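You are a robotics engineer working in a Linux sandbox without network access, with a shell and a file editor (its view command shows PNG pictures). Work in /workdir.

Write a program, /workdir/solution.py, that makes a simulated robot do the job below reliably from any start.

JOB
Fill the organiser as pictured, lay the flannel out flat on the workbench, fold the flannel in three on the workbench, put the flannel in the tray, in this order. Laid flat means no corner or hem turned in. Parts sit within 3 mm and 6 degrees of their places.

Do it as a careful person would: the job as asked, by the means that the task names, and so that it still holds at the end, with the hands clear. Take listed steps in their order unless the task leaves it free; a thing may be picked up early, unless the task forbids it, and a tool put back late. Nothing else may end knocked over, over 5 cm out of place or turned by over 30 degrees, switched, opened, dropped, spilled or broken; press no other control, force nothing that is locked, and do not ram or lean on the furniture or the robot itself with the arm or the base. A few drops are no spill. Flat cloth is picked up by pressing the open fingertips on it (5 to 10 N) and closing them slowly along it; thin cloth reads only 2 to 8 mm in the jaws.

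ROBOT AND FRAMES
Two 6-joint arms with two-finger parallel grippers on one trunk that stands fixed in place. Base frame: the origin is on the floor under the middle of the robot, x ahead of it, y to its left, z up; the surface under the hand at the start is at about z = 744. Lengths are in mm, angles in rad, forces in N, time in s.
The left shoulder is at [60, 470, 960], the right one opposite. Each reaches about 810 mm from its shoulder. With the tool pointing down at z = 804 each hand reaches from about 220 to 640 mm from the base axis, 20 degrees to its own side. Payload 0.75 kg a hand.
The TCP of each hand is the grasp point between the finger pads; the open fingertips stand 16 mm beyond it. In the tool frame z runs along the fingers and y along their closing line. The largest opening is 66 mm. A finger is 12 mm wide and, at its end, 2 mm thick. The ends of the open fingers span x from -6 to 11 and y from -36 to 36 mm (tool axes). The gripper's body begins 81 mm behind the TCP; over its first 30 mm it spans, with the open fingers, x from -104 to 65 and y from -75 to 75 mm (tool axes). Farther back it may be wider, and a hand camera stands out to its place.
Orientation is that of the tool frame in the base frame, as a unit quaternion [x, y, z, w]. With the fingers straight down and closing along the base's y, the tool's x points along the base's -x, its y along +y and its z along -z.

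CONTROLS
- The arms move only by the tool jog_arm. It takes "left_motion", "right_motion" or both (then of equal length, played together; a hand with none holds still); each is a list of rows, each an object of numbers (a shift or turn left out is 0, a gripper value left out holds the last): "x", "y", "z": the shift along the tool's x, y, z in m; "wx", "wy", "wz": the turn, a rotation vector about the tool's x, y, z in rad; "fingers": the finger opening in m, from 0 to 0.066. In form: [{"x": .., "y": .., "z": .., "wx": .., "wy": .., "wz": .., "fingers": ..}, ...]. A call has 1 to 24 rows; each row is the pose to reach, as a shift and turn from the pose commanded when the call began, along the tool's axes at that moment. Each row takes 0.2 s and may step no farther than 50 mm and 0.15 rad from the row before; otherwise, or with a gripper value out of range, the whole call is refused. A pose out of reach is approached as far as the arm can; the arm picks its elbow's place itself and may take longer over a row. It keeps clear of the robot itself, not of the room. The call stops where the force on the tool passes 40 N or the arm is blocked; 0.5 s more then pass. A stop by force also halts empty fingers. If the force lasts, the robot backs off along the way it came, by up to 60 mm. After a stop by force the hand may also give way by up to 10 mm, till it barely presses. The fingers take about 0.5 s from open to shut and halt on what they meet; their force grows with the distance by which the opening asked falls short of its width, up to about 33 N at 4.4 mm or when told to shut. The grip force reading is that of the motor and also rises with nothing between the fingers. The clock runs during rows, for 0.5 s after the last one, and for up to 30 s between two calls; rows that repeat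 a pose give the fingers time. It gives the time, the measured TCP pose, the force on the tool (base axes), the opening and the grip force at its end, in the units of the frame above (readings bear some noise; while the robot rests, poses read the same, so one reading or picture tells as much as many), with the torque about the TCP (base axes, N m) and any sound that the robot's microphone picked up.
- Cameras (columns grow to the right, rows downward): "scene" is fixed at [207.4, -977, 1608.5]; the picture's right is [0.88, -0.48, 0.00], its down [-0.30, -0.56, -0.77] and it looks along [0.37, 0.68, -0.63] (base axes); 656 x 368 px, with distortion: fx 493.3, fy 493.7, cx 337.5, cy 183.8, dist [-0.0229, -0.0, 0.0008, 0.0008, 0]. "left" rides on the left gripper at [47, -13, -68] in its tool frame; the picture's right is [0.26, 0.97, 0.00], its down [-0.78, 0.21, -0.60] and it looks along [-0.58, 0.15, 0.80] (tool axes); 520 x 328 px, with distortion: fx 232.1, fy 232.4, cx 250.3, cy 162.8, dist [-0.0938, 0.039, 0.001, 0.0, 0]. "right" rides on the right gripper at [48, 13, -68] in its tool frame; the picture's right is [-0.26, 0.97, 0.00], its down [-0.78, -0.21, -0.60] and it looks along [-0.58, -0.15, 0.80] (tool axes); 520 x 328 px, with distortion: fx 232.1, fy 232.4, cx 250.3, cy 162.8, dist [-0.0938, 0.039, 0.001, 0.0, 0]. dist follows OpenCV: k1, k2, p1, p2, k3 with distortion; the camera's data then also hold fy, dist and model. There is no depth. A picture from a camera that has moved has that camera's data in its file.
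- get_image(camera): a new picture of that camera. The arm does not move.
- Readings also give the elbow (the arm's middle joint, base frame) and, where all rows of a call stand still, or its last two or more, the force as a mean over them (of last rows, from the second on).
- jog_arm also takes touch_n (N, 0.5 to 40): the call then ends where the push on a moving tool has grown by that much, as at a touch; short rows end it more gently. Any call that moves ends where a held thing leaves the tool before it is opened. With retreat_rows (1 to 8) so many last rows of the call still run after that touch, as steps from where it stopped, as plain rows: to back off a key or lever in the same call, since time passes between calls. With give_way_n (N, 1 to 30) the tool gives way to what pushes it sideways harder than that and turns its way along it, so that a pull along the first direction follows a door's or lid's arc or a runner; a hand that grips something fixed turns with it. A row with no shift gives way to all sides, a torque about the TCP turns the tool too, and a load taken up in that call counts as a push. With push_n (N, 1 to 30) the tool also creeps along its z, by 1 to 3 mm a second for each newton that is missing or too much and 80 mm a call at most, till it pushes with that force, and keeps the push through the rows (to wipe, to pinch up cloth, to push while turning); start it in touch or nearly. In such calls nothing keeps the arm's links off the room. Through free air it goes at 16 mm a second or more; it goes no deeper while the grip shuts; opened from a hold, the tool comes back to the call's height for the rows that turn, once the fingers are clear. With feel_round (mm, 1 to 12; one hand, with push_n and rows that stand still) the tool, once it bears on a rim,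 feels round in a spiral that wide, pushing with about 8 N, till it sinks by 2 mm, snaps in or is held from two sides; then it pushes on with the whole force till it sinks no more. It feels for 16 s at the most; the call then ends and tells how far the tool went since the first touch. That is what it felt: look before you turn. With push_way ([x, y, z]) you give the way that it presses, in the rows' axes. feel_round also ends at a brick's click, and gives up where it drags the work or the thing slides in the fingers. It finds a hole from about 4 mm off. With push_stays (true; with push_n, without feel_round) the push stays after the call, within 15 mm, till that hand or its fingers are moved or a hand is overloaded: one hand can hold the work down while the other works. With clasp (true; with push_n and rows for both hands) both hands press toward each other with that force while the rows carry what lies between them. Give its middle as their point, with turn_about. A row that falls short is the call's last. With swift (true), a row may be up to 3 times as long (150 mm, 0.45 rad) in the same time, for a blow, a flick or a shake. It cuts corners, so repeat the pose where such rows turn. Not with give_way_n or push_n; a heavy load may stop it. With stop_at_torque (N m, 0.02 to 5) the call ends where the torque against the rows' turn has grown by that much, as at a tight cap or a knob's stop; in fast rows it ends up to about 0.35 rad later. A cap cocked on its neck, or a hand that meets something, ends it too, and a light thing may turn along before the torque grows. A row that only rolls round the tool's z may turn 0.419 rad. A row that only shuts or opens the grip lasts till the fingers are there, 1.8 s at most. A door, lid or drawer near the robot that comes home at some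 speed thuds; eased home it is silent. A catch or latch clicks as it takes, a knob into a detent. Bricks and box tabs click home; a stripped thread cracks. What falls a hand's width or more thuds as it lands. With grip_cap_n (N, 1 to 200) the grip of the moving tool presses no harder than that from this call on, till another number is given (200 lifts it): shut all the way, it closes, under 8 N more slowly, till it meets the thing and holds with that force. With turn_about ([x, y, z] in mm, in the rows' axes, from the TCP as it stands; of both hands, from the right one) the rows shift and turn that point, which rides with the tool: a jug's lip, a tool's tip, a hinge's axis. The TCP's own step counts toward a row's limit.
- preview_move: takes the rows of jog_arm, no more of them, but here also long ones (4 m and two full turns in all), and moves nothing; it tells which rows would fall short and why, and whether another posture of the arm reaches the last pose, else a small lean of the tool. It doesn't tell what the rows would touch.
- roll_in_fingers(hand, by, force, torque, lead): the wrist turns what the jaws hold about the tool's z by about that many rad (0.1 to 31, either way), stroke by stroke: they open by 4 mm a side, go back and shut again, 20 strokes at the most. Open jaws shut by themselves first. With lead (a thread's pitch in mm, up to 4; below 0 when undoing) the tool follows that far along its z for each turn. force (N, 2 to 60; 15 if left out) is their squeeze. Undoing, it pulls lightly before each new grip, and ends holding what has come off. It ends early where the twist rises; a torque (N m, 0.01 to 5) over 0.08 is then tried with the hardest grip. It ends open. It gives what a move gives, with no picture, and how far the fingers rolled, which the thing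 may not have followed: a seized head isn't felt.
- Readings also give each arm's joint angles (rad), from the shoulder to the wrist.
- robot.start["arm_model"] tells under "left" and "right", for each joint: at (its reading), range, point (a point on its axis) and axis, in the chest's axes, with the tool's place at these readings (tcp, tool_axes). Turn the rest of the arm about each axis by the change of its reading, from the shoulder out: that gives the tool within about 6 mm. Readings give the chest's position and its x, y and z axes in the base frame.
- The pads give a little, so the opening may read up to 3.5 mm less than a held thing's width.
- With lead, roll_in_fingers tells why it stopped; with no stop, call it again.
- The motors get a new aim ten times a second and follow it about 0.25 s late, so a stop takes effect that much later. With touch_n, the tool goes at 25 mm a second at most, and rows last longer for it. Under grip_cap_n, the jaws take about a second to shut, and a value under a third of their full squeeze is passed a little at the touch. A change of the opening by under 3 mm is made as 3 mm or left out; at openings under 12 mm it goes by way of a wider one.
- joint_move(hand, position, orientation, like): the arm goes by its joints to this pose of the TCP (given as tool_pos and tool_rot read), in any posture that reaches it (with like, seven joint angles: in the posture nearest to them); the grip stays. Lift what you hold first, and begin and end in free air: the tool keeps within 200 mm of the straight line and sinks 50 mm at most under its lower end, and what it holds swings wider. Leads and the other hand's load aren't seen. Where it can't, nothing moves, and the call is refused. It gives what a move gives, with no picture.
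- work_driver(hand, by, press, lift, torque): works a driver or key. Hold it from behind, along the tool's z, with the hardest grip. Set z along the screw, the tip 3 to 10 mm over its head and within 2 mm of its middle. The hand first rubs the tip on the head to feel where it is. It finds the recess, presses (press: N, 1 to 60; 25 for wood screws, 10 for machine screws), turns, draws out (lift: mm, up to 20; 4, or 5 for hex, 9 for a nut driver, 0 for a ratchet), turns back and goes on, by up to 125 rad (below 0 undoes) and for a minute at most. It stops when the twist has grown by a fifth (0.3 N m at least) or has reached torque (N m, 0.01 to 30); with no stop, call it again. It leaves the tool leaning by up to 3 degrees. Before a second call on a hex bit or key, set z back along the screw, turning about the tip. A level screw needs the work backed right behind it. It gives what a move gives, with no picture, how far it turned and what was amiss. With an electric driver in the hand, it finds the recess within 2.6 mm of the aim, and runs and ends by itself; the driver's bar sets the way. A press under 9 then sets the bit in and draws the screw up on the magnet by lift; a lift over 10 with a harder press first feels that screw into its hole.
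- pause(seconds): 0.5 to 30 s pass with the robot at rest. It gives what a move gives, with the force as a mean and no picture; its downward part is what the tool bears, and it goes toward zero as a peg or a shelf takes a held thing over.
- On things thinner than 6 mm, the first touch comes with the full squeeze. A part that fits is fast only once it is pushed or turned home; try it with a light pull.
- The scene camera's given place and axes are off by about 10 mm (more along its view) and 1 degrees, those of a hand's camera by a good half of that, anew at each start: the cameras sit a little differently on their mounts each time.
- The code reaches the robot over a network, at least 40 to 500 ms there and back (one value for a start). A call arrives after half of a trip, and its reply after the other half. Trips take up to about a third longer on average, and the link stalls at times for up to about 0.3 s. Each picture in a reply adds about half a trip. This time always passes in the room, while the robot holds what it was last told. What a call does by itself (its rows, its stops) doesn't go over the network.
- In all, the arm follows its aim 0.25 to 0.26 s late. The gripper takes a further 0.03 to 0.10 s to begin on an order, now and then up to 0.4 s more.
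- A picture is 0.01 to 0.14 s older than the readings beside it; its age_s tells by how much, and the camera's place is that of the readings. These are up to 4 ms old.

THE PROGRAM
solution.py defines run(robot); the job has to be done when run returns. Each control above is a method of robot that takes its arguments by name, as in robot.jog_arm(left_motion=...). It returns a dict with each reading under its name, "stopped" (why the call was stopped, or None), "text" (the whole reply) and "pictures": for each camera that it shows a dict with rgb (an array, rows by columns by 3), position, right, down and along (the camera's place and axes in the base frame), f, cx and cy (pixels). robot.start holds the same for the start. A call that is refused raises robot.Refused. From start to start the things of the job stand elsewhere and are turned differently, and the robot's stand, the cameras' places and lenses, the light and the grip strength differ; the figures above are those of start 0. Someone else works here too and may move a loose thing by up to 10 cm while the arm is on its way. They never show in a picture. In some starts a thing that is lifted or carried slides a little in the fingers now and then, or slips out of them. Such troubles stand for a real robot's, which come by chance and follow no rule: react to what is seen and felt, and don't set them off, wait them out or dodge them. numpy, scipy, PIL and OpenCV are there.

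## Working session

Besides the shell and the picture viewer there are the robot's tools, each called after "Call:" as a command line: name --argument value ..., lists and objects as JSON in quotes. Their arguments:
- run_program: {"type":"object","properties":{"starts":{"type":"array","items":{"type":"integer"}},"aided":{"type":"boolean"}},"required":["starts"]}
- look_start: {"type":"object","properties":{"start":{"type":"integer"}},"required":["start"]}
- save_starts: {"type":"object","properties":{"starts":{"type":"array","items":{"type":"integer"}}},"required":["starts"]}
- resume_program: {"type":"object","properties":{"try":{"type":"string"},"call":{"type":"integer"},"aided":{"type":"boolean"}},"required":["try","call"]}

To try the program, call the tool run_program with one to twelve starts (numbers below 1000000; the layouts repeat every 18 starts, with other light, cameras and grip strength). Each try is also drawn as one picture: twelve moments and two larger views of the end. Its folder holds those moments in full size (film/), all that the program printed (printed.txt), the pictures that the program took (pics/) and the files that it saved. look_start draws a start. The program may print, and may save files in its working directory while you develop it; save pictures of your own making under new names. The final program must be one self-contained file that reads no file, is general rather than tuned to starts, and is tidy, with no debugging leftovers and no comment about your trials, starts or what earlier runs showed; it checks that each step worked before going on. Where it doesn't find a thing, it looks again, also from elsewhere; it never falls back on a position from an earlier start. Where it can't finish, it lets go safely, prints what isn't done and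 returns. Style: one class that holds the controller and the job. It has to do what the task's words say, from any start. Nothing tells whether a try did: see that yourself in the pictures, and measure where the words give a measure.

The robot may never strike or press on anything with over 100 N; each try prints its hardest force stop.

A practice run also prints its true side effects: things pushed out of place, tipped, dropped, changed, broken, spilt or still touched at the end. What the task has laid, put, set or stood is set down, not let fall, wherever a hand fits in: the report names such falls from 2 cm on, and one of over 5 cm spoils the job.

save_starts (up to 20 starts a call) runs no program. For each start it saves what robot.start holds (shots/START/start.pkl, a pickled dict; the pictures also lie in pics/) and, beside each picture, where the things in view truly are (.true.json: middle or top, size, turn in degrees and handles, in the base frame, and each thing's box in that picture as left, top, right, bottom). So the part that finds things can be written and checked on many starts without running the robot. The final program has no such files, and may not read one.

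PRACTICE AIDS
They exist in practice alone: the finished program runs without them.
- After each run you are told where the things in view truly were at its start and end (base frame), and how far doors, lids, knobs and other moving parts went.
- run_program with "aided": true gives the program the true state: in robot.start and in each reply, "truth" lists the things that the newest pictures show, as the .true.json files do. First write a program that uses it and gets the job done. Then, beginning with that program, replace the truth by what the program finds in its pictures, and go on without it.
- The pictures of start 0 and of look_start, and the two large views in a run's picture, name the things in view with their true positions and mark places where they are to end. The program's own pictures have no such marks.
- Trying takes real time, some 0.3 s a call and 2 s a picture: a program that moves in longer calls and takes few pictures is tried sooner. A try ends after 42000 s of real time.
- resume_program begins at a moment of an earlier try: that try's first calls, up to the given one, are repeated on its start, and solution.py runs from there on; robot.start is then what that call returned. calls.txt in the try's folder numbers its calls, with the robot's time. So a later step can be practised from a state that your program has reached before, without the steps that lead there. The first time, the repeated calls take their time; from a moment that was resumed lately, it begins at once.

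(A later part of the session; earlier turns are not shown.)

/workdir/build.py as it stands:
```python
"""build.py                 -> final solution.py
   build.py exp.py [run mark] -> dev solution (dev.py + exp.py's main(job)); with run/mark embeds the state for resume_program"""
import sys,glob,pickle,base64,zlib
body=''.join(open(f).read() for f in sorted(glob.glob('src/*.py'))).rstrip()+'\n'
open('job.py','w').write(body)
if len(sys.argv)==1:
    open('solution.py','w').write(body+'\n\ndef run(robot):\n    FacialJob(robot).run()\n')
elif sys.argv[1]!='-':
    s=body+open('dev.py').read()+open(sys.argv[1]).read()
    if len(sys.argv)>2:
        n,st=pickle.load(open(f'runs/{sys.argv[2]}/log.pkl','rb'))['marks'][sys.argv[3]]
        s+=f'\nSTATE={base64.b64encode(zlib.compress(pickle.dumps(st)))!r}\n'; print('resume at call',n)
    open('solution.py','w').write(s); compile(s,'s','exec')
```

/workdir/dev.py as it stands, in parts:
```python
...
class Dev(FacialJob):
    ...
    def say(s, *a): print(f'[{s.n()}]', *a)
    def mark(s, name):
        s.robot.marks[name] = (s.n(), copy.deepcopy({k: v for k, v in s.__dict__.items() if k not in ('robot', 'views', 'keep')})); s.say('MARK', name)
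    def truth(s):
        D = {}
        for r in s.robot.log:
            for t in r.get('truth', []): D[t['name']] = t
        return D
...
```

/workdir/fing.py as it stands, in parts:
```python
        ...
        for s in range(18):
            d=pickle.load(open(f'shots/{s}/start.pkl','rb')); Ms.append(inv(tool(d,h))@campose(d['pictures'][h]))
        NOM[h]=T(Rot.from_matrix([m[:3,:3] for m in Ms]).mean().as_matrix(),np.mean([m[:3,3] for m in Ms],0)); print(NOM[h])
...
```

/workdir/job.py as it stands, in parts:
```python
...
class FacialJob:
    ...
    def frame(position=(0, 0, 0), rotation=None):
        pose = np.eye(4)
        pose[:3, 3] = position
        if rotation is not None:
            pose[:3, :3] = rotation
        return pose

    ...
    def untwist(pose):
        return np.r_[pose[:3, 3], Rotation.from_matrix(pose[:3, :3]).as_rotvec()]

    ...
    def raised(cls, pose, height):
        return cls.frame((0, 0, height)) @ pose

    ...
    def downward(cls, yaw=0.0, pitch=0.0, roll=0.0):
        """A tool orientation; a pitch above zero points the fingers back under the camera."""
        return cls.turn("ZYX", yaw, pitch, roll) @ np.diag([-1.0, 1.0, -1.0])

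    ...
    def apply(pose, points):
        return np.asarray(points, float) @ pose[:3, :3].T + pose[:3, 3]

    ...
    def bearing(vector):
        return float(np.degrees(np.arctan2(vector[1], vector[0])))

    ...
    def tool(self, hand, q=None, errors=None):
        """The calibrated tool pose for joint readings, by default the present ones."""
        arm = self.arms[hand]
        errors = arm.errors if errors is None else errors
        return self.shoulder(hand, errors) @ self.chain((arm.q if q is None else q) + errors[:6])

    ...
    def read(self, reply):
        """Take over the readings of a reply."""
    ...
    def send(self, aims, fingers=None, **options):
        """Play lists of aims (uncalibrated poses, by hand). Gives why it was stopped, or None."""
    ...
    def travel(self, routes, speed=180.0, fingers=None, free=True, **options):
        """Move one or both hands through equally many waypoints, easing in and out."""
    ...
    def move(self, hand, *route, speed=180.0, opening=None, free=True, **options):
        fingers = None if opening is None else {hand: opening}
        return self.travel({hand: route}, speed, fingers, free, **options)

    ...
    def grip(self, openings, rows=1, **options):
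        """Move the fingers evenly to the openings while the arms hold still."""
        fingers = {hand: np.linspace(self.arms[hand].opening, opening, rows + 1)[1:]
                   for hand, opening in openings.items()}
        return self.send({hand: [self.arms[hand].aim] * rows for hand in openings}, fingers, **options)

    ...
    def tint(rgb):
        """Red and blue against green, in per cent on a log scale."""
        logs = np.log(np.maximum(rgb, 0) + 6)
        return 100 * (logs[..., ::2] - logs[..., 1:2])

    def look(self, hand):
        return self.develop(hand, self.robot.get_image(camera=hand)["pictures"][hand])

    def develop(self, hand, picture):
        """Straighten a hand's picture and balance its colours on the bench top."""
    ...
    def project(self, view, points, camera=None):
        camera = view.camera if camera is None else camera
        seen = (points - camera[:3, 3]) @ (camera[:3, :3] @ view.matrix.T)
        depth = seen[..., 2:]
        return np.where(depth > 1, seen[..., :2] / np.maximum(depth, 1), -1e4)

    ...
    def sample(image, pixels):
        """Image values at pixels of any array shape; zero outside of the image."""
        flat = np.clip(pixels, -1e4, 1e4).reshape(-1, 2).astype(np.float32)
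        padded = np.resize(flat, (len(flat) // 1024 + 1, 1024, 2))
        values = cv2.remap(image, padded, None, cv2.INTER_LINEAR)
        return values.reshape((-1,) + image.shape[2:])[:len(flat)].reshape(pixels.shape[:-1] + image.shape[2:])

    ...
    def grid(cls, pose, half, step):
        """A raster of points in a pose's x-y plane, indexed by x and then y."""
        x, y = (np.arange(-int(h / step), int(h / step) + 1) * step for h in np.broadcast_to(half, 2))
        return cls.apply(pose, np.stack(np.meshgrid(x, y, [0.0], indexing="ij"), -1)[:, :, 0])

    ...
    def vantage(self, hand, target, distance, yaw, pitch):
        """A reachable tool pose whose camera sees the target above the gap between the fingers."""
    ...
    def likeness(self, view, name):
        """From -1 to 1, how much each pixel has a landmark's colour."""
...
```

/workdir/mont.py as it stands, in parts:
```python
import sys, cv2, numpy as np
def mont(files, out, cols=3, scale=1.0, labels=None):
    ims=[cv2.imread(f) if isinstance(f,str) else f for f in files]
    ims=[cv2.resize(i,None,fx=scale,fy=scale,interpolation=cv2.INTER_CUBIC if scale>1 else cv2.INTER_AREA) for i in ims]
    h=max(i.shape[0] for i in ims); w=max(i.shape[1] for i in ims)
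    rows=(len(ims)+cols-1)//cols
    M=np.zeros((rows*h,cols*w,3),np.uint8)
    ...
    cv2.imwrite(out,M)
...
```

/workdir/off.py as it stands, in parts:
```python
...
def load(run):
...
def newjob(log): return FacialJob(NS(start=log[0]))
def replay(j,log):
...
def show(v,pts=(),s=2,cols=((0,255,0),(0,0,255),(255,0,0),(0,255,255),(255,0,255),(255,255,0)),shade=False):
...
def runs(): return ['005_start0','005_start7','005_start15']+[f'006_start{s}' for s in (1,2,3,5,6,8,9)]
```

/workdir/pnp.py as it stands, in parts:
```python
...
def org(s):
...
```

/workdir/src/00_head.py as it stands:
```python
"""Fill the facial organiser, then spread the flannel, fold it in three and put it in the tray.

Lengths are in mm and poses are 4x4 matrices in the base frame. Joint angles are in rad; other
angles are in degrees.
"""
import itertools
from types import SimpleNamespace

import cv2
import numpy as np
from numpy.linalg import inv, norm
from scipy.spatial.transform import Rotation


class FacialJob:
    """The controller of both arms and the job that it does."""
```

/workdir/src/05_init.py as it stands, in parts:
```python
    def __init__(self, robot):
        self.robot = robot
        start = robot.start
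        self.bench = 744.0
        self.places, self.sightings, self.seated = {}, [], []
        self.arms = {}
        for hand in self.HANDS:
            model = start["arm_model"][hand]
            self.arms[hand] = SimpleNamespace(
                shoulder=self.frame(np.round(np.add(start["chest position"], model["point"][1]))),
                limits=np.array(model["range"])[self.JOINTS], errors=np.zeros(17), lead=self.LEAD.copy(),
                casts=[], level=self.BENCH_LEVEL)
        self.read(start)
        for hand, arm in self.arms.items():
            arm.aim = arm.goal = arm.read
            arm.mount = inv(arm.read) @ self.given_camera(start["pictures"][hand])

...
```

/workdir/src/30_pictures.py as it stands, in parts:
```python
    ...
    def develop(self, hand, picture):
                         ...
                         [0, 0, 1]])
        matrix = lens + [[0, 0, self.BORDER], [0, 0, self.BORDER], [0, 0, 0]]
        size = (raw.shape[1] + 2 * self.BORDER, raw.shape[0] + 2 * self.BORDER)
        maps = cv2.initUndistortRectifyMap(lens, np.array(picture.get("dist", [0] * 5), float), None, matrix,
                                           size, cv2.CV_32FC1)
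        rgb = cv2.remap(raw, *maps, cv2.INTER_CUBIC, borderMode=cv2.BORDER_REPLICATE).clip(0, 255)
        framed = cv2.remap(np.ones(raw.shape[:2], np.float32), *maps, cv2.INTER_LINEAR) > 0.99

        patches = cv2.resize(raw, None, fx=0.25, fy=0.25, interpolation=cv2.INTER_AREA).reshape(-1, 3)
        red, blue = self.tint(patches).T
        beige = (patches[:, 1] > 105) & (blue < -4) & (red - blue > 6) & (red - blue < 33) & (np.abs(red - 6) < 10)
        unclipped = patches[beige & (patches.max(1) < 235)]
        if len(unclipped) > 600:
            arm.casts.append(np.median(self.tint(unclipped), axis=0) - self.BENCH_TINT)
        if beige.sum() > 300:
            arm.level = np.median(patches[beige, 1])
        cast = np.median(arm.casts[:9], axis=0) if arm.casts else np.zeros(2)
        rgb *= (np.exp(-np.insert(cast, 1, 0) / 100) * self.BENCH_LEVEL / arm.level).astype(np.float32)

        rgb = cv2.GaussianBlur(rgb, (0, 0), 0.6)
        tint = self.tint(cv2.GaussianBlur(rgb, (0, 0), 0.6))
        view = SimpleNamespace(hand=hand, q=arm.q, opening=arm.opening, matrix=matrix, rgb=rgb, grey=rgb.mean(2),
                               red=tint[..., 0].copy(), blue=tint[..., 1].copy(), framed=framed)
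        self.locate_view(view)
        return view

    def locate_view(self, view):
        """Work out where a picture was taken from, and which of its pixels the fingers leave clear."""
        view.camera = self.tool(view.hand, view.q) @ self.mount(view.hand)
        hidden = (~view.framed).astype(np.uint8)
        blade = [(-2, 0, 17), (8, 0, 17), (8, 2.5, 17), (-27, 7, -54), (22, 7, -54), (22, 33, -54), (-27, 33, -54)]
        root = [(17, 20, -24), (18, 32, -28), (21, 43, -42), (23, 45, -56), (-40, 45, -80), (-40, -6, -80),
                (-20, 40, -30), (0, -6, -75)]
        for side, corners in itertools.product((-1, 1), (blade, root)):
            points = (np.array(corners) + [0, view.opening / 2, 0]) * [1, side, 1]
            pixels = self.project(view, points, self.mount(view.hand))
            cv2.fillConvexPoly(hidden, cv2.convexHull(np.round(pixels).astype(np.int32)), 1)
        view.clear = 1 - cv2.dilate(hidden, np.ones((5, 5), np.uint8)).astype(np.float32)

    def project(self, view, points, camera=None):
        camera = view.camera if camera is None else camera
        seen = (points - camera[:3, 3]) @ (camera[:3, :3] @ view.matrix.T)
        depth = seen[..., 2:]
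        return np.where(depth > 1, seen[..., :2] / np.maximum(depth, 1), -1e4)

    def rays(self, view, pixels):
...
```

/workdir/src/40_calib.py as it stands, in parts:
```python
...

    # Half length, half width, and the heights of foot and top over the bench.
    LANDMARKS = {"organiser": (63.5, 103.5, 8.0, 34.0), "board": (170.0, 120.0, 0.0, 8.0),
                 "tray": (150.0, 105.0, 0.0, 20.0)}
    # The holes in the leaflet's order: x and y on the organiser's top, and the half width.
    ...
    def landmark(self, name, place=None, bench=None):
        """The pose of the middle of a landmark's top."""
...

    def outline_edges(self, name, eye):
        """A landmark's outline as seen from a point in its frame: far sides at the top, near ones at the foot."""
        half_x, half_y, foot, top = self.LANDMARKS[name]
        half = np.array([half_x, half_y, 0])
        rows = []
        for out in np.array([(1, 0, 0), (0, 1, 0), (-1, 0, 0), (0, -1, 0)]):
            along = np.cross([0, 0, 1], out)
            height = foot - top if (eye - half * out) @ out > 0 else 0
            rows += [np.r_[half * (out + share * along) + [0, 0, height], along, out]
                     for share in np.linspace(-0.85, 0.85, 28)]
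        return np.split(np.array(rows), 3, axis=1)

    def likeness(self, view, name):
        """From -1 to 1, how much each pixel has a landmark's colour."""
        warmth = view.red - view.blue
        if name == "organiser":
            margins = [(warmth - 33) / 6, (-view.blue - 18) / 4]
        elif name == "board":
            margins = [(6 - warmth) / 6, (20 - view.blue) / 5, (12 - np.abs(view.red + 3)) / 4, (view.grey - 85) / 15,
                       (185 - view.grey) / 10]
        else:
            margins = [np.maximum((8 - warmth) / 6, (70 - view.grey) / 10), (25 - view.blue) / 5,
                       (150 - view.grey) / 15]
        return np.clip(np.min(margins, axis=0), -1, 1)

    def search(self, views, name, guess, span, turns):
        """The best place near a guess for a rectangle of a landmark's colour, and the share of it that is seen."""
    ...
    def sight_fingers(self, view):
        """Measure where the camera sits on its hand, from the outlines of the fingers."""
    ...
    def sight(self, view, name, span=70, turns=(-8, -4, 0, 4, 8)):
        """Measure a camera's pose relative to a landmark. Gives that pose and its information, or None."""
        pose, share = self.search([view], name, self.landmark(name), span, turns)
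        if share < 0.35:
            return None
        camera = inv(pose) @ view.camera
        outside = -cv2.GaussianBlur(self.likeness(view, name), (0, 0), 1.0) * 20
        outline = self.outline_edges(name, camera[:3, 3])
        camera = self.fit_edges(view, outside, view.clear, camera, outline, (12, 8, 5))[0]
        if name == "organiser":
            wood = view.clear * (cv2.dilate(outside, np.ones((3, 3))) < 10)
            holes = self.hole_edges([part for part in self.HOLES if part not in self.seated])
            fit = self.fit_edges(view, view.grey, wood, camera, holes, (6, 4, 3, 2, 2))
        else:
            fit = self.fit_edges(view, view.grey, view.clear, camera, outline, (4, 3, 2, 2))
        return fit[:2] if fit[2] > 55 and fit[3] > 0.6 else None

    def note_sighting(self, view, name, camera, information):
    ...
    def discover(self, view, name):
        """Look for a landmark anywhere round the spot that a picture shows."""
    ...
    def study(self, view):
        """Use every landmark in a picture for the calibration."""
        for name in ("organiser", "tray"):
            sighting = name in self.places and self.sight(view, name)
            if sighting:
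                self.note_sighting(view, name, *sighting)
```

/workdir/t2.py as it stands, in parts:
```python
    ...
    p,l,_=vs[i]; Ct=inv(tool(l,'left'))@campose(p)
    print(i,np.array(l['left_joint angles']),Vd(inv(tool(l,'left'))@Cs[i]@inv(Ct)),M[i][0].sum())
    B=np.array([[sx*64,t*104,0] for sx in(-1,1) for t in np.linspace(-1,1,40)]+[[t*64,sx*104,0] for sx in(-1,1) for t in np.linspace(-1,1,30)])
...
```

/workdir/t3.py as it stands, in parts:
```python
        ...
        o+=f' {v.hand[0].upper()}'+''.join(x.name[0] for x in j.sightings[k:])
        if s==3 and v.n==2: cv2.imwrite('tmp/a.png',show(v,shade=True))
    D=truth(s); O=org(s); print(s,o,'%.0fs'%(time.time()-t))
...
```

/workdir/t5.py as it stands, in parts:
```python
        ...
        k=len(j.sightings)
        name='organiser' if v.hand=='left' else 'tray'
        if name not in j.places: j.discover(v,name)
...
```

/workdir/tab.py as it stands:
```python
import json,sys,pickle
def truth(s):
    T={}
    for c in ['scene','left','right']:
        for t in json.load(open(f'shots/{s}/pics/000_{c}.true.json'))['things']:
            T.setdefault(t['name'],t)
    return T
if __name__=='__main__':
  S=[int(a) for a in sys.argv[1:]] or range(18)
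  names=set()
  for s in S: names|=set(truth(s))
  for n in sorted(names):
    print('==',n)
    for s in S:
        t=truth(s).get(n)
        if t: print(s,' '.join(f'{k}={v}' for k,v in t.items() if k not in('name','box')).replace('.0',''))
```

```bash
cd /workdir && cat > t4.py <<'E'
from off import *
ims=[]
for run,hand,name in [('006_start9','right','tray'),('006_start5','right','tray'),('006_start3','left','organiser')]:
    log=load(run)['log']; j=newjob(log);k=0
    for v in replay(j,log):
        if v.hand!=hand or v.n==0: continue
        k+=1
        if k in (1,3):
            ims.append(show(v,s=1)); L=j.likeness(v,name); ims.append(cv2.applyColorMap((L*127+128).astype(np.uint8),cv2.COLORMAP_JET))
mont(ims,'tmp/a.png',4,0.7)
E
python3 t4.py
```

```text
(no output)
```

View /workdir/tmp/a.png

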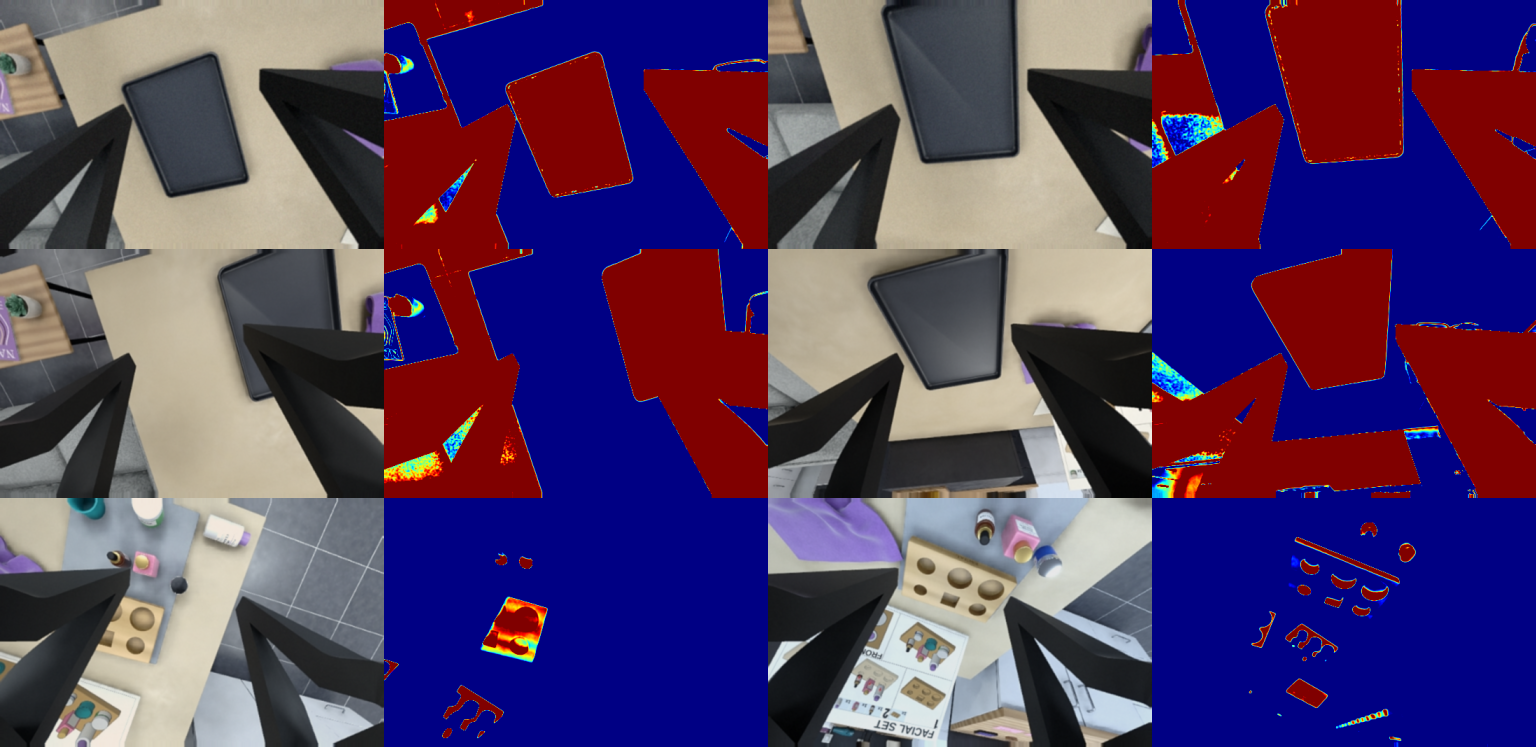

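```bash
cd /workdir && cat > t6.py <<'E'
from off import *
from pnp import org
for run in runs()[3:]:
    log=load(run)['log']; j=newjob(log); s=int(run.split('start')[1]); O=org(s); print(run)
    for v in replay(j,log):
        if v.hand!='left' or v.n==0 or v.n>22 or v.n%4==3: continue
        a=j.arms['left']; cast=np.median(a.casts[:9],axis=0) if a.casts else np.zeros(2)
        raw=v.rgb/(np.exp(-np.insert(cast,1,0)/100)*180/a.level).astype(np.float32)
        o=''
        for nm,c,h in [('bench',(-200,-200,-34),(40,30)),('wood',(0,0,0),(45,80)),('board',(-160,0,-26),(80,90)),('fl',(-30,-280,-20),(30,30))]:
            px=j.project(v,j.grid(O@j.frame(c),h,4)); ok=j.sample(v.clear,px)>.99
            if ok.sum()>30:
                m=np.median(j.sample(raw,px)[ok],axis=0); o+=f'{nm} {m.round().astype(int)} {j.tint(m).round().astype(int)}'.ljust(32)
            else: o+=' '*32
        print(' ',o,cast,round(a.level))
E
python3 t6.py
```

```text
006_start1
  bench [228 212 182] [  7 -15]   wood [223 187 133] [ 17 -32]    board [166 166 172] [0 4]                                        [ 1.6  -0.92] 210
                                  wood [225 186 133] [ 18 -32]    board [154 158 164] [-2  4]                                      [ 1.54 -0.84] 212
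                                  wood [192 162 123] [ 16 -27]    board [153 153 163] [0 6]       fl [134 100 165] [27 47]         [ 1.51 -0.77] 184
  bench [187 173 148] [  7 -15]   wood [182 149 105] [ 19 -34]    board [131 134 140] [-2  4]                                      [ 1.51 -0.77] 170
  bench [222 207 177] [  7 -15]   wood [189 158 113] [ 18 -32]    board [161 156 163] [3 5]       fl [126  92 159] [30 51]         [ 1.49 -0.71] 200
  bench [206 191 163] [  7 -16]   wood [196 164 120] [ 17 -30]    board [140 138 145] [1 5]                                        [ 1.49 -0.71] 190
006_start2
  bench [188 186 170] [ 1 -9]     wood [190 169 128] [ 11 -27]    board [147 158 172] [-7  8]                                      [-4.44  4.78] 186
                                  wood [217 195 149] [ 10 -27]    board [153 166 182] [-8  9]                                      [-4.46  4.95] 214
                                  wood [210 191 153] [  9 -21]    board [181 196 212] [-7  8]     fl [165 143 218] [14 41]         [-4.46  4.81] 208
  bench [221 218 200] [ 1 -9]     wood [218 195 148] [ 11 -27]    board [161 173 188] [-7  8]                                      [-4.46  4.81] 216
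  bench [228 225 206] [ 1 -9]     wood [201 179 138] [ 11 -25]    board [175 189 203] [-7  7]     fl [194 178 241] [ 8 30]         [-4.46  4.95] 226
  bench [215 213 193] [ 1 -9]     wood [218 196 150] [ 11 -25]    board [167 180 195] [-7  8]                                      [-4.46  4.95] 213
006_start3
  bench [203 206 193] [-1 -6]     wood [216 199 156] [  8 -24]    board [151 166 187] [-9 12]                                      [-4.51  4.91] 198
  bench [221 225 212] [-2 -6]     wood [213 197 155] [  8 -23]    board [146 164 184] [-11  11]                                    [-1.77 -0.1 ] 204
                                  wood [219 202 159] [  8 -23]    board [139 154 174] [-10  12]   fl [155 142 217] [ 9 41]         [ 0.24 -2.51] 208
  bench [236 239 225] [-1 -6]     wood [247 230 182] [  7 -22]    board [172 189 212] [-9 11]     fl [194 176 247] [ 9 33]         [ 0.   -0.43] 242
  bench [219 222 209] [-1 -6]     wood [225 209 169] [  7 -20]    board [164 183 207] [-11  12]                                    [ 0.   -0.43] 218
                                  wood [216 202 166] [  6 -19]    board [161 179 202] [-11  11]                                    [ 0.   -0.43] 215
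006_start5
  bench [188 179 158] [  5 -12]   wood [168 143 105] [ 15 -29]    board [121 125 133] [-4  6]                                      [-0.75  1.67] 172
  bench [205 195 172] [  5 -12]   wood [197 168 123] [ 16 -30]    board [132 137 146] [-4  6]                                      [-0.81  1.83] 190
                                  wood [190 160 116] [ 16 -31]    board [126 130 138] [-3  6]     fl [141 114 181] [20 44]         [-0.75  1.83] 170
  bench [196 186 163] [  5 -13]   wood [194 165 120] [ 15 -31]    board [131 135 144] [-3  6]     fl [143 119 182] [17 41]         [-0.76  2.07] 183
  bench [203 193 170] [  5 -12]   wood [184 157 117] [ 15 -28]    board [134 138 147] [-3  6]                                      [-0.77  2.07] 187
                                  wood [206 178 135] [ 14 -26]    board [136 141 149] [-3  6]                                      [-0.77  2.07] 189
006_start6
  bench [157 147 127] [  7 -14]   wood [148 125  89] [ 17 -32]    board [110 113 120] [-3  6]                                      [0.77 0.7 ] 144
                                  wood [162 136  98] [ 17 -31]    board [116 119 127] [-3  6]                                      [0.75 0.71] 152
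                                  wood [145 123  94] [ 16 -25]    board [114 116 124] [-2  6]     fl [113  92 143] [20 42]         [0.75 1.1 ] 144
  bench [156 146 127] [  7 -13]   wood [159 133  95] [ 17 -32]    board [117 120 128] [-3  6]                                      [0.8  0.71] 151
  bench [158 148 130] [  6 -13]   wood [127 105  75] [ 18 -31]    board [115 116 123] [-1  6]     fl [125 106 153] [16 35]         [0.75 1.1 ] 153
  bench [160 149 129] [  7 -14]   wood [145 122  90] [ 17 -29]    board [109 111 117] [-2  6]                                      [0.75 1.1 ] 144
006_start8
  bench [241 234 201] [  3 -15]   wood [232 207 149] [ 11 -32]    board [173 186 188] [-7  1]                                      [-3.66 -1.72] 225
  bench [201 195 168] [  3 -15]   wood [199 177 124] [ 12 -34]    board [150 161 163] [-7  1]                                      [-3.66 -1.28] 192
                                  wood [240 213 149] [ 12 -35]    board [186 199 202] [-7  1]     fl [168 141 209] [17 38]         [-3.58 -1.55] 240
  bench [207 202 173] [  2 -15]   wood [200 177 125] [ 11 -33]    board [150 160 162] [-7  1]     fl [151 133 180] [12 29]         [-3.58 -1.28] 196
  bench [233 226 194] [  3 -15]   wood [210 187 135] [ 11 -31]    board [166 177 181] [-6  2]                                      [-3.58 -1.28] 216
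                                  wood [226 203 148] [ 10 -31]    board [175 186 190] [-6  2]                                      [-3.58 -1.28] 221
006_start9
  bench [171 166 152] [ 3 -8]     wood [178 156 120] [ 13 -25]    board [127 137 153] [-7 10]                                      [-3.17  5.35] 178
  bench [185 181 166] [ 2 -9]     wood [197 173 133] [ 12 -25]    board [135 146 161] [-7 10]                                      [-3.15  5.56] 191
                                  wood [201 175 133] [ 13 -26]    board [136 147 162] [-7 10]     fl [133 111 183] [17 48]         [-3.14  5.38] 200
  bench [12 13 14] [-6  6]        wood [193 169 129] [ 13 -26]    board [136 147 162] [-7  9]     fl [141 124 187] [13 40]         [-3.15  5.38] 194
  bench [184 179 165] [ 3 -8]     wood [188 168 133] [ 11 -22]    board [138 149 165] [-7 10]                                      [-3.15  5.38] 184
                                  wood [210 189 152] [ 10 -21]    board [150 161 180] [-7 10]                                      [-3.15  5.38] 207
```

```bash
cd /workdir && python3 - <<'E'
import re
s=open('src/30_pictures.py').read()
a=s.index("        patches = cv2.resize(raw"); b=s.index("        rgb = cv2.GaussianBlur(rgb, (0, 0), 0.6)\n")
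s=s[:a].rstrip()+"\n        rgb = cv2.GaussianBlur(rgb * self.balance(arm, raw), (0, 0), 0.6)\n"+s[b:].split('\n',1)[1]
s=s.replace('''    def locate_view(self, view):''','''    def balance(self, arm, raw):
        """Gains that give the bench top, the commonest bright surface, its standard colour."""
        patches = cv2.resize(raw, None, fx=0.125, fy=0.125, interpolation=cv2.INTER_AREA).reshape(-1, 3)
        tints, green = self.tint(patches), patches[:, 1]
        bright = green > 0.75 * np.percentile(green, 95)
        if len(arm.tints) < 4000:
            plausible = (np.abs(tints - self.BENCH_TINT).max(1) < 14) & (patches.max(1) < 246)
            arm.tints = np.r_[arm.tints, tints[bright & plausible], [self.BENCH_TINT]]
            close = norm(arm.tints[::8, None] - arm.tints, axis=-1) < 1.5
            arm.cast = np.median(arm.tints[close[close.sum(1).argmax()]], axis=0) - self.BENCH_TINT
        bench = bright & (norm(tints - arm.cast - self.BENCH_TINT, axis=1) < 4)
        if bench.sum() > 60:
            arm.level = np.median(green[bench])
        return (np.exp(-np.insert(arm.cast, 1, 0) / 100) * self.BENCH_LEVEL / arm.level).astype(np.float32)

    def locate_view(self, view):''')
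open('src/30_pictures.py','w').write(s)
s=open('src/05_init.py').read()
s=s.replace("casts=[], level","tints=np.empty((0, 2)), cast=np.zeros(2), level")
open('src/05_init.py','w').write(s)
s=open('src/40_calib.py').read()
s=s.replace('''    # Half length, half width, and the heights of foot and top over the bench.
    LANDMARKS = {"organiser": (63.5, 103.5, 8.0, 34.0), "board": (170.0, 120.0, 0.0, 8.0),
                 "tray": (150.0, 105.0, 0.0, 20.0)}''','''    # Half length, half width, the heights of foot and top over the bench, and how far the foot is set in.
    LANDMARKS = {"organiser": (63.5, 103.5, 8.0, 34.0, 0.0), "board": (170.0, 120.0, 0.0, 8.0, 0.0),
                 "tray": (150.0, 105.0, 0.0, 18.5, 8.0)}''')
a=s.index("    def outline_edges"); b=s.index("    def likeness")
s=s[:a]+'''    def outline_edges(self, name, eye):
        """A landmark's outline as seen from a point in its frame: on each side its top or its foot."""
        half_x, half_y, foot, top, inset = self.LANDMARKS[name]
        half = np.array([half_x, half_y, 0])
        rows = []
        for out in np.array([(1, 0, 0), (0, 1, 0), (-1, 0, 0), (0, -1, 0)]):
            along = np.cross([0, 0, 1], out)
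            foot_shows = (eye - half * out) @ out * (top - foot) > eye[2] * inset
            drop = foot_shows * ([0, 0, foot - top] - inset * out)
            rows += [np.r_[half * (out + share * along) + drop, along, out] for share in np.linspace(-0.85, 0.85, 28)]
        return np.split(np.array(rows), 3, axis=1)

'''+s[b:]
open('src/40_calib.py','w').write(s)
E
python3 build.py - && cat > t4.py <<'E'
from off import *
for s in range(18):
    st=pickle.load(open(f'shots/{s}/start.pkl','rb')); j=newjob([st]); list(replay(j,[st])); print(s,[(a.cast,round(a.level),len(a.tints)) for a in j.arms.values()])
log=load('006_start9')['log']; j=newjob(log)
fe=j.fit_edges
def f(*a):
    r=fe(*a); print('  ',a[-1],r[2:],j.untwist(inv(a[3])@r[0])*[1,1,1,57,57,57]); return r
j.fit_edges=f
for v in replay(j,log):
    if v.hand=='right' and v.n<=3: j.sight_fingers(v)
    if v.hand=='right' and 0<v.n<35: print(j.discover(v,'tray'))
E
python3 t4.py
```

```text
0 [(array([-2.3, -0.1]), 173, 881), (array([ 0.8, -3.2]), 162, 1090)]
1 [(array([ 1.7, -1.2]), 193, 875), (array([-0.4, -1.1]), 146, 1119)]
2 [(array([-4.5,  5. ]), 229, 871), (array([-0.2,  1.2]), 241, 139)]
3 [(array([-7.3,  8. ]), 221, 801), (array([-4. ,  4.8]), 233, 790)]
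4 [(array([-2. ,  5.4]), 175, 598), (array([ 1.5, -0. ]), 182, 995)]
5 [(array([-0.7,  1.5]), 180, 870), (array([-2.5,  1.7]), 171, 951)]
6 [(array([0.7, 0.7]), 147, 751), (array([0.6, 0.2]), 181, 904)]
7 [(array([ 1.4, -3.4]), 169, 964), (array([ 1.8, -3.6]), 162, 1002)]
8 [(array([-3.4, -1.6]), 233, 717), (array([ 1.6, -3.2]), 201, 1013)]
9 [(array([-3.2,  5.1]), 182, 961), (array([-4.1,  5.3]), 169, 1003)]
10 [(array([-6. ,  3.1]), 215, 694), (array([-1.8,  0.6]), 192, 996)]
11 [(array([-1.3,  1.3]), 202, 840), (array([-3.8,  4.1]), 207, 1112)]
12 [(array([-1.8,  3.4]), 190, 836), (array([-4.5,  3.5]), 203, 1011)]
13 [(array([ 3.6, -5.1]), 153, 1031), (array([ 2.4, -2.3]), 183, 901)]
14 [(array([-1.2,  1.5]), 221, 878), (array([-1.6,  2. ]), 202, 1081)]
15 [(array([1.6, 5.3]), 197, 809), (array([ 2.3, -0.3]), 191, 1081)]
16 [(array([ 2.2, -1.8]), 175, 896), (array([ 2.5, -1.4]), 196, 1220)]
17 [(array([ 2.8, -0.3]), 164, 768), (array([ 4.6, -2.5]), 176, 1178)]
   (6, 4, 2, 2) (75, np.float64(0.9868421052631579)) [-0.4 -0.6 -0.6 -0.3  0.2  0.2]
   (6, 4, 2, 2) (73, np.float64(0.9605263157894737)) [-0.2  0.3 -1.7 -0.3  0.1  0.2]
False
False
False
False
False
False
False
```

```bash
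cd /workdir && python3 tab.py | grep -A19 "== cloth tray" ; cat > t4.py <<'E'
from off import *
log=load('006_start9')['log']; j=newjob(log)
se=j.search
def f(*a):
    r=se(*a); print('  ',a[2][:3,3],r[0][:3,3],j.bearing(r[0][:,0]),r[1]); return r
j.search=f
for v in replay(j,log):
    if v.hand=='right' and v.n<=3: j.sight_fingers(v); print(v.q, v.camera, log[0]['right_joint angles'],log[0]['left_joint angles'])
    if v.hand=='right' and 0<v.n<5: print(j.discover(v,'tray'))
E
python3 t4.py
```

```text
== cloth tray
0 top=[488, -311, 748] size=[202, 292] yaw=-115
1 top=[507, -285, 744] size=[202, 292] yaw=-109
3 top=[446, -424, 750] size=[202, 292] yaw=-108
4 top=[432, -193, 740] size=[202, 292] yaw=-103
5 top=[427, -93, 737] size=[202, 292] yaw=-84
6 top=[472, -188, 734] size=[202, 292] yaw=-106
7 top=[450, -217, 739] size=[202, 292] yaw=-94
8 top=[489, -199, 749] size=[202, 292] yaw=-96
9 top=[508, -341, 748] size=[202, 292] yaw=-82
10 top=[465, -198, 737] size=[202, 292] yaw=-85
11 top=[481, -220, 746] size=[202, 292] yaw=-114
12 top=[453, -218, 740] size=[202, 292] yaw=-115
13 top=[473, -276, 752] size=[202, 292] yaw=-89
14 top=[438, -398, 750] size=[202, 292] yaw=-104
15 top=[481, -264, 736] size=[202, 292] yaw=-105
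16 top=[475, -214, 739] size=[202, 292] yaw=-88
17 top=[430, -260, 739] size=[202, 292] yaw=-93
== eye balm pot
0 centre=[275, 372, 773] size=[34, 34, 42] yaw=-168 tilt=0 foot_top_z=[752, 794]
[1.  0.1 1.3 0.  1.7 1. ] [[   0.3    0.8    0.6  218.8]
 [   1.    -0.2   -0.2 -119.6]
 [  -0.     0.6   -0.8 1141.6]
 [   0.     0.     0.     1. ]] [1.044, 0.143, 0.0, 1.307, 0.003, 1.709, 1.038] [0.904, 0.269, 0.0, 1.323, 0.003, 1.566, 0.899]
[0.4 0.3 1.3 0.2 1.9 0.4] [[   0.2    0.9    0.3  380.7]
 [   1.    -0.2   -0.1 -284.3]
 [  -0.1    0.3   -1.  1097.1]
 [   0.     0.     0.     1. ]] [1.044, 0.143, 0.0, 1.307, 0.003, 1.709, 1.038] [0.904, 0.269, 0.0, 1.323, 0.003, 1.566, 0.899]
   [ 479.8 -337.7  762.5] [437.8 -10.7 762.5] -89.99999999999999 0.0
   [437.8 -10.7 762.5] [434.4   8.  762.5] -97.99999999999999 0.0
   [437.8 -10.7 762.5] [441.3 -29.3 762.5] 82.00000000000001 0.0
False
```

```bash
cd /workdir && python3 - <<'E'
s=open('src/30_pictures.py').read()
s=s.replace('''        depth = seen[..., 2:]
        return np.where(depth > 1, seen[..., :2] / np.maximum(depth, 1), -1e4)
''','''        return seen[..., :2] / np.maximum(seen[..., 2:], 2) * np.diag(view.matrix)[:2] + view.matrix[:2, 2]
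''').replace("seen = (points - camera[:3, 3]) @ (camera[:3, :3] @ view.matrix.T)","seen = (points - camera[:3, 3]) @ camera[:3, :3]")
open('src/30_pictures.py','w').write(s)
E
python3 build.py - && python3 t3.py
```

```text
1  Lfo Rft Lo Lo Lo Lo Lo Lo Lo Lo Lo Lo Lo Rt Rt Rt Rt Ro 4s
  z -1.8 org [-3.59  6.95  0.49] tray [0.22 3.54 0.3 ]
   [f1 f1 f1 o1 f0 t11 o1 o1 o1 o1 o1 o1 o1 o1 o1 o1 o1 t1 t2 t16 t2 o4)]
   [-0.19 -0.21  0.44  1.97  0.43  1.67  0.67 -0.77 -5.18  0.08 -0.25  0.17 -0.09  2.08 -0.72  0.    0.17]
   [-0.03  0.79 -0.6   1.57  0.18 -0.56 -2.87  4.87  7.4  -0.21  0.31  0.24  0.17 -2.01  0.69  0.15 -0.2 ]
2  Lfo Rft Lo Lo Lo Lo Lo Lo Lot Lo Lo L Rt Rt Rt Rt Ro Ro 4s
  z 1.1 org [-1.67 -0.87 -0.16] tray [-6.87 -4.54  0.14]
   [f1 f1 f1 o1 f1 t5 o2 o2 o1 o1 o2 o2 o1 t3 o2 o2 t5 t4 t2 t16 o3 o5)]
   [ 1.06 -0.17 -0.02 -3.66  0.7  -1.79 -1.18  1.78  2.78 -0.43  0.2  -0.1   0.31  2.88  0.73 -0.37  0.13]
   [-0.33 -0.61 -0.71  0.95  2.59 -1.15  0.67 -2.49 -4.66  0.17 -0.53 -0.02 -0.28 -2.95 -0.73  0.14  0.45]
3  Lf Rft Lo Lo Lo Lo Lo Lot Lo Lo L Rt Rt Rt Rt Ro Ro Ro 4s
  z -1.9 org [ 1.7  -8.04 -0.8 ] tray [-7.91 -6.28 -1.04]
   [f1 f1 f0 f2 t7 o1 o1 o1 o1 o1 o1 t4 o1 o1 t9 t9 t10 t4 o1 o1 o2)]
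   [ 0.3   0.24  0.03 -3.15 -1.22 -1.62 -0.19  3.61 -1.77 -0.51  0.14  0.37  0.11 -0.01 -0.09 -0.07 -0.12]
   [ 0.14  0.18 -0.17 -2.69  2.99 -3.52 -1.07  0.28 -2.98 -0.08 -0.41 -0.05  0.17  0.27  0.07 -0.04 -0.26]
5  Lfo Rf Lo Lo Lo Lo Lo Lo Lo Lo L Lo L Rt Rt Rt 3s
  z 0.0 org [4.89 4.17 0.47] tray [-6.58  1.54  0.99]
   [f1 f1 f1 o0 f1 o1 o1 o1 o1 o2 o1 o1 o2 o2 t2 t2 t3)]
   [-0.   -0.33  0.12  1.14 -1.49 -1.63 -1.24 -6.91 -2.47 -0.23  0.04 -0.15 -0.    0.    0.56 -0.16  0.25]
   [-0.08 -0.41  0.76  1.63 -0.24 -1.61  1.17  2.06  0.69 -0.15 -0.54 -0.05  0.02 -0.07 -0.57  0.25  0.11]
6  Lfo Rft Lo Lo Lo Lo Lo Lo Lot Lo Lo Lo Lt Rt Rt Rt Rt Ro Ro 5s
  z 1.5 org [-3.34 -2.03 -0.05] tray [-6.53 -1.71 -0.47]
   [f1 f1 f1 o2 f0 t3 o1 o2 o2 o2 o2 o2 o3 t3 o2 o1 o4 t3 t2 t10 t6 t2 o3 o4)]
   [ 0.46 -0.02  0.02 -1.8   0.93 -2.6  -0.79  0.36  6.56 -0.16  0.59  0.12  0.15  0.06  2.48 -0.08  0.02]
   [-0.05 -0.63  0.55  0.19  1.37 -5.49  2.5   1.08 -0.22 -0.35  0.05 -0.08 -0.15 -0.05 -2.48 -0.15 -0.34]
8  Lfo Rft Lo Lo Lo Lo Lo Lot Lo Lo Lo Lt Rt Rt Rt Rt Ro 4s
  z -2.2 org [-0.69  0.91  0.21] tray [ 0.88  3.24 -0.06]
   [f1 f1 f1 o1 f1 t9 o1 o2 o2 o1 o2 o1 t3 o3 o1 o2 t4 t2 t3 t14 t3 o5)]
   [ 0.75  0.55 -0.03 -1.55  0.49  0.43  0.8  -1.8  -9.85 -1.1   0.41  0.03  0.09 -0.51  0.23 -0.19 -0.2 ]
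   [ -0.49  -0.28   0.33   1.74  -0.41  -2.46  -5.06   6.86 -14.31  -0.04   0.12   0.74  -0.08   0.54  -0.23  -0.29  -0.04]
9  Lfo Rft Lo Lo Lo Lo Lo Lot Lo Lo Lo Rt Rt Rt Rt Ro Ro 4s
  z -4.1 org [ 0.54 -0.89  0.03] tray [-1.98 -4.48 -0.42]
   [f1 f1 f2 o2 f1 t4 o2 o2 o1 o3 o1 o2 t5 o2 o2 o1 t4 t1 t5 t5 o4 o4)]
   [ 0.41  0.26  0.12 -1.37  0.09  1.52 10.73 -0.71  0.16  0.41  0.54  0.27  0.44  0.85 -1.08 -0.01 -0.13]
   [ 0.71  0.09  1.19 -2.77 -0.22 -2.67 -2.26  0.08 14.93 -0.29  0.17  0.2  -0.46 -0.89  1.06 -0.16 -0.36]
```

```bash
cd /workdir && python3 - <<'E'
s=open('src/40_calib.py').read()
s=s.replace('''        return fit[:2] if fit[2] > 55 and fit[3] > 0.6 else None
''','''        camera, information, count, share = fit
        return (camera, information * (1 if name == "organiser" else 0.1)) if count > 55 and share > 0.6 else None
''')
s+='''
    def visit(self, hand, target, distance, yaw, pitch):
        """Take a picture of a point from a given side; None if the arm cannot get there."""
        pose = self.vantage(hand, np.asarray(target, float), distance, yaw, pitch)
        if pose is None:
            return None
        self.move(hand, pose, speed=230)
        return self.look(hand)

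    def find_landmark(self, hand, name):
        """Search the hand's side of the bench for a landmark."""
        for x, y, yaw in [(430, 330, 0), (430, 440, 0), (430, 200, 0), (480, 330, -70), (380, 380, 60), (430, 80, -30)]:
            side = self.SIDE[hand]
            self.move(hand, self.frame((x, side * y, 1030), self.downward(side * yaw, 22)), speed=230)
            view = self.look(hand)
            self.sight_fingers(view)
            if self.discover(view, name):
                return view
        raise self.Trouble(f"the {name} was not found")

    def park(self, *hands):
        """Raise the hands and take them to their own sides."""
        routes = {}
        for hand in hands:
            pose = self.tool(hand)
            rest = self.frame((330, self.SIDE[hand] * 450, 1030), self.downward())
            routes[hand] = [self.raised(pose, max(self.bench + 170 - pose[2, 3], 0)), rest]
        self.travel(routes, speed=230)

    def survey(self):
        """Find the organiser, the board and the tray, and calibrate both arms on them."""
        for hand in self.HANDS:
            self.sight_fingers(self.develop(hand, self.robot.start["pictures"][hand]))
        self.park(*self.HANDS)
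        views = [self.find_landmark("left", "organiser")]
        for side in [(260, 90, 20), (250, 0, 25), (330, 0, -15), (260, -80, 20), (260, -150, 20)]:
            views.append(self.visit("left", self.landmark("organiser")[:3, 3], *side))
            self.study(views[-1])
        self.park("left")
        self.find_landmark("right", "tray")
        for name, side in [("tray", (360, -70, 20)), ("tray", (370, 10, -15)), ("tray", (350, 100, 15)),
                           ("organiser", (480, 50, -30)), ("organiser", (420, 90, -20))]:
            self.study(self.visit("right", self.landmark(name)[:3, 3], *side))
        self.park("right")
        views = [view for view in views if view]
        for view in views:
            self.locate_view(view)
        under = self.landmark("board", self.places["organiser"])
        board = self.search(views, "board", under, 200, range(-30, 31, 2))[0]
        self.places["board"] = np.r_[board[:2, 3], self.bearing(board[:, 0])]
        return views

'''
s=s.replace("sighting = name in self.places and self.sight(view, name)","sighting = view and name in self.places and self.sight(view, name)")
open('src/40_calib.py','w').write(s)
s=open('src/00_head.py').read()
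s+='''    class Trouble(Exception):
        """Something that keeps the job from going on."""

'''
open('src/00_head.py','w').write(s)
E
cat > e2.py <<'E'
def main(j):
    j.survey(); j.say(j.places,j.bench,[s.hand[0]+s.name[0] for s in j.sightings]); j.mark('surveyed')
    D=j.truth(); 
    for k in ('facial kit board','facial organiser','tray','workbench','flannel'): j.say(D.get(k))
    h='right'; a=j.arms[h]; fl=np.array(D['flannel']['centre'])
    def st(t): j.say(t,'tip',j.apply(j.tool(h),j.TIP)-[0,0,j.bench],'aim-read',a.aim[:3,3]-a.read[:3,3],'F',a.force,'o',a.opening,'t',j.robot.log[-1]['time_s'])
    P=j.frame((340,fl[1]-30,j.bench+16.5),j.downward())
    j.move(h,j.raised(P,120),j.raised(P,20),opening=40); st('above')
    for d in (10,5,0,-3,-6,-9,-12,-15,-6,0,20):
        j.move(h,j.raised(P,d),free=False); st(d)
    aim=a.aim
    r=j.move(h,j.raised(P,-20),touch_n=4); st('touch'); print(j.robot.log[-1]['text'][:600])
    j.send({h:[a.aim]*2}); st('still')
    j.send({h:[j.raised(a.aim,30)]*2}); st('up30')
    j.move(h,j.raised(P,20)); st(20); j.move(h,j.raised(P,3)); st(3)
    j.send({h:[a.aim]*6},push_n=6); st('push'); print(j.robot.log[-1]['text'][:600])
    j.send({h:[a.aim]*2}); st('still')
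    j.grip({h:0},8,push_n=6); st('push close')
    j.send({h:[j.raised(a.aim,30)]*2}); st('up30')
    j.say(j.robot.log[-1]['text'])
E
python3 build.py e2.py
```

```text
(no output)
```

Call:
run_program --starts '[0]' --aided true

```text
start 0: the program ran to its end; ended at 95 s after 49 calls; force stops 0; side effects: none; picture: runs/007_start0/film.png
truly, at the start (base frame, mm): cleanser bottle middle [406.0, 219.0, 796.0], turned -88.0 degrees; rose toner flask middle [407.0, 470.0, 761.0], turned -13.0 degrees; serum dropper bottle middle [331.0, 353.0, 791.0], turned -50.0 degrees; clay mask pot middle [323.0, 291.0, 775.0], turned -88.0 degrees; mask mixing cup middle [337.0, 188.0, 774.0], turned 34.0 degrees; eye balm pot middle [275.0, 372.0, 773.0], turned -168.0 degrees; flannel middle [488.0, 2.0, 762.0], its own corners [[511.0, -90.0, 747.0], [502.0, -19.0, 747.0], [526.0, 185.0, 755.0], [633.0, -32.0, 749.0]], 41% lying open; workbench top [641.0, -41.0, 744.0], turned -88.0 degrees; cloth tray top [488.0, -311.0, 748.0], turned -115.0 degrees; tray middle [488.0, -311.0, 754.0], turned -115.0 degrees; facial kit board middle [437.0, 296.0, 748.0], turned -88.0 degrees
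truly, at the end (base frame, mm): cleanser bottle middle [406.0, 219.0, 796.0], turned -88.0 degrees; rose toner flask middle [407.0, 470.0, 761.0], turned -13.0 degrees; serum dropper bottle middle [331.0, 353.0, 791.0], turned -50.0 degrees; clay mask pot middle [323.0, 291.0, 775.0], turned -88.0 degrees; mask mixing cup middle [337.0, 188.0, 774.0], turned 34.0 degrees; eye balm pot middle [275.0, 372.0, 773.0], turned -168.0 degrees; flannel middle [488.0, 2.0, 762.0], its own corners [[511.0, -90.0, 747.0], [502.0, -19.0, 747.0], [526.0, 185.0, 755.0], [633.0, -32.0, 749.0]], 41% lying open; workbench top [641.0, -41.0, 744.0], turned -88.0 degrees; cloth tray top [488.0, -311.0, 748.0], turned -115.0 degrees; tray middle [488.0, -311.0, 754.0], turned -115.0 degrees; facial kit board middle [437.0, 296.0, 748.0], turned -88.0 degrees; facial organiser middle [532.0, 300.0, 765.0], turned -88.0 degrees
```

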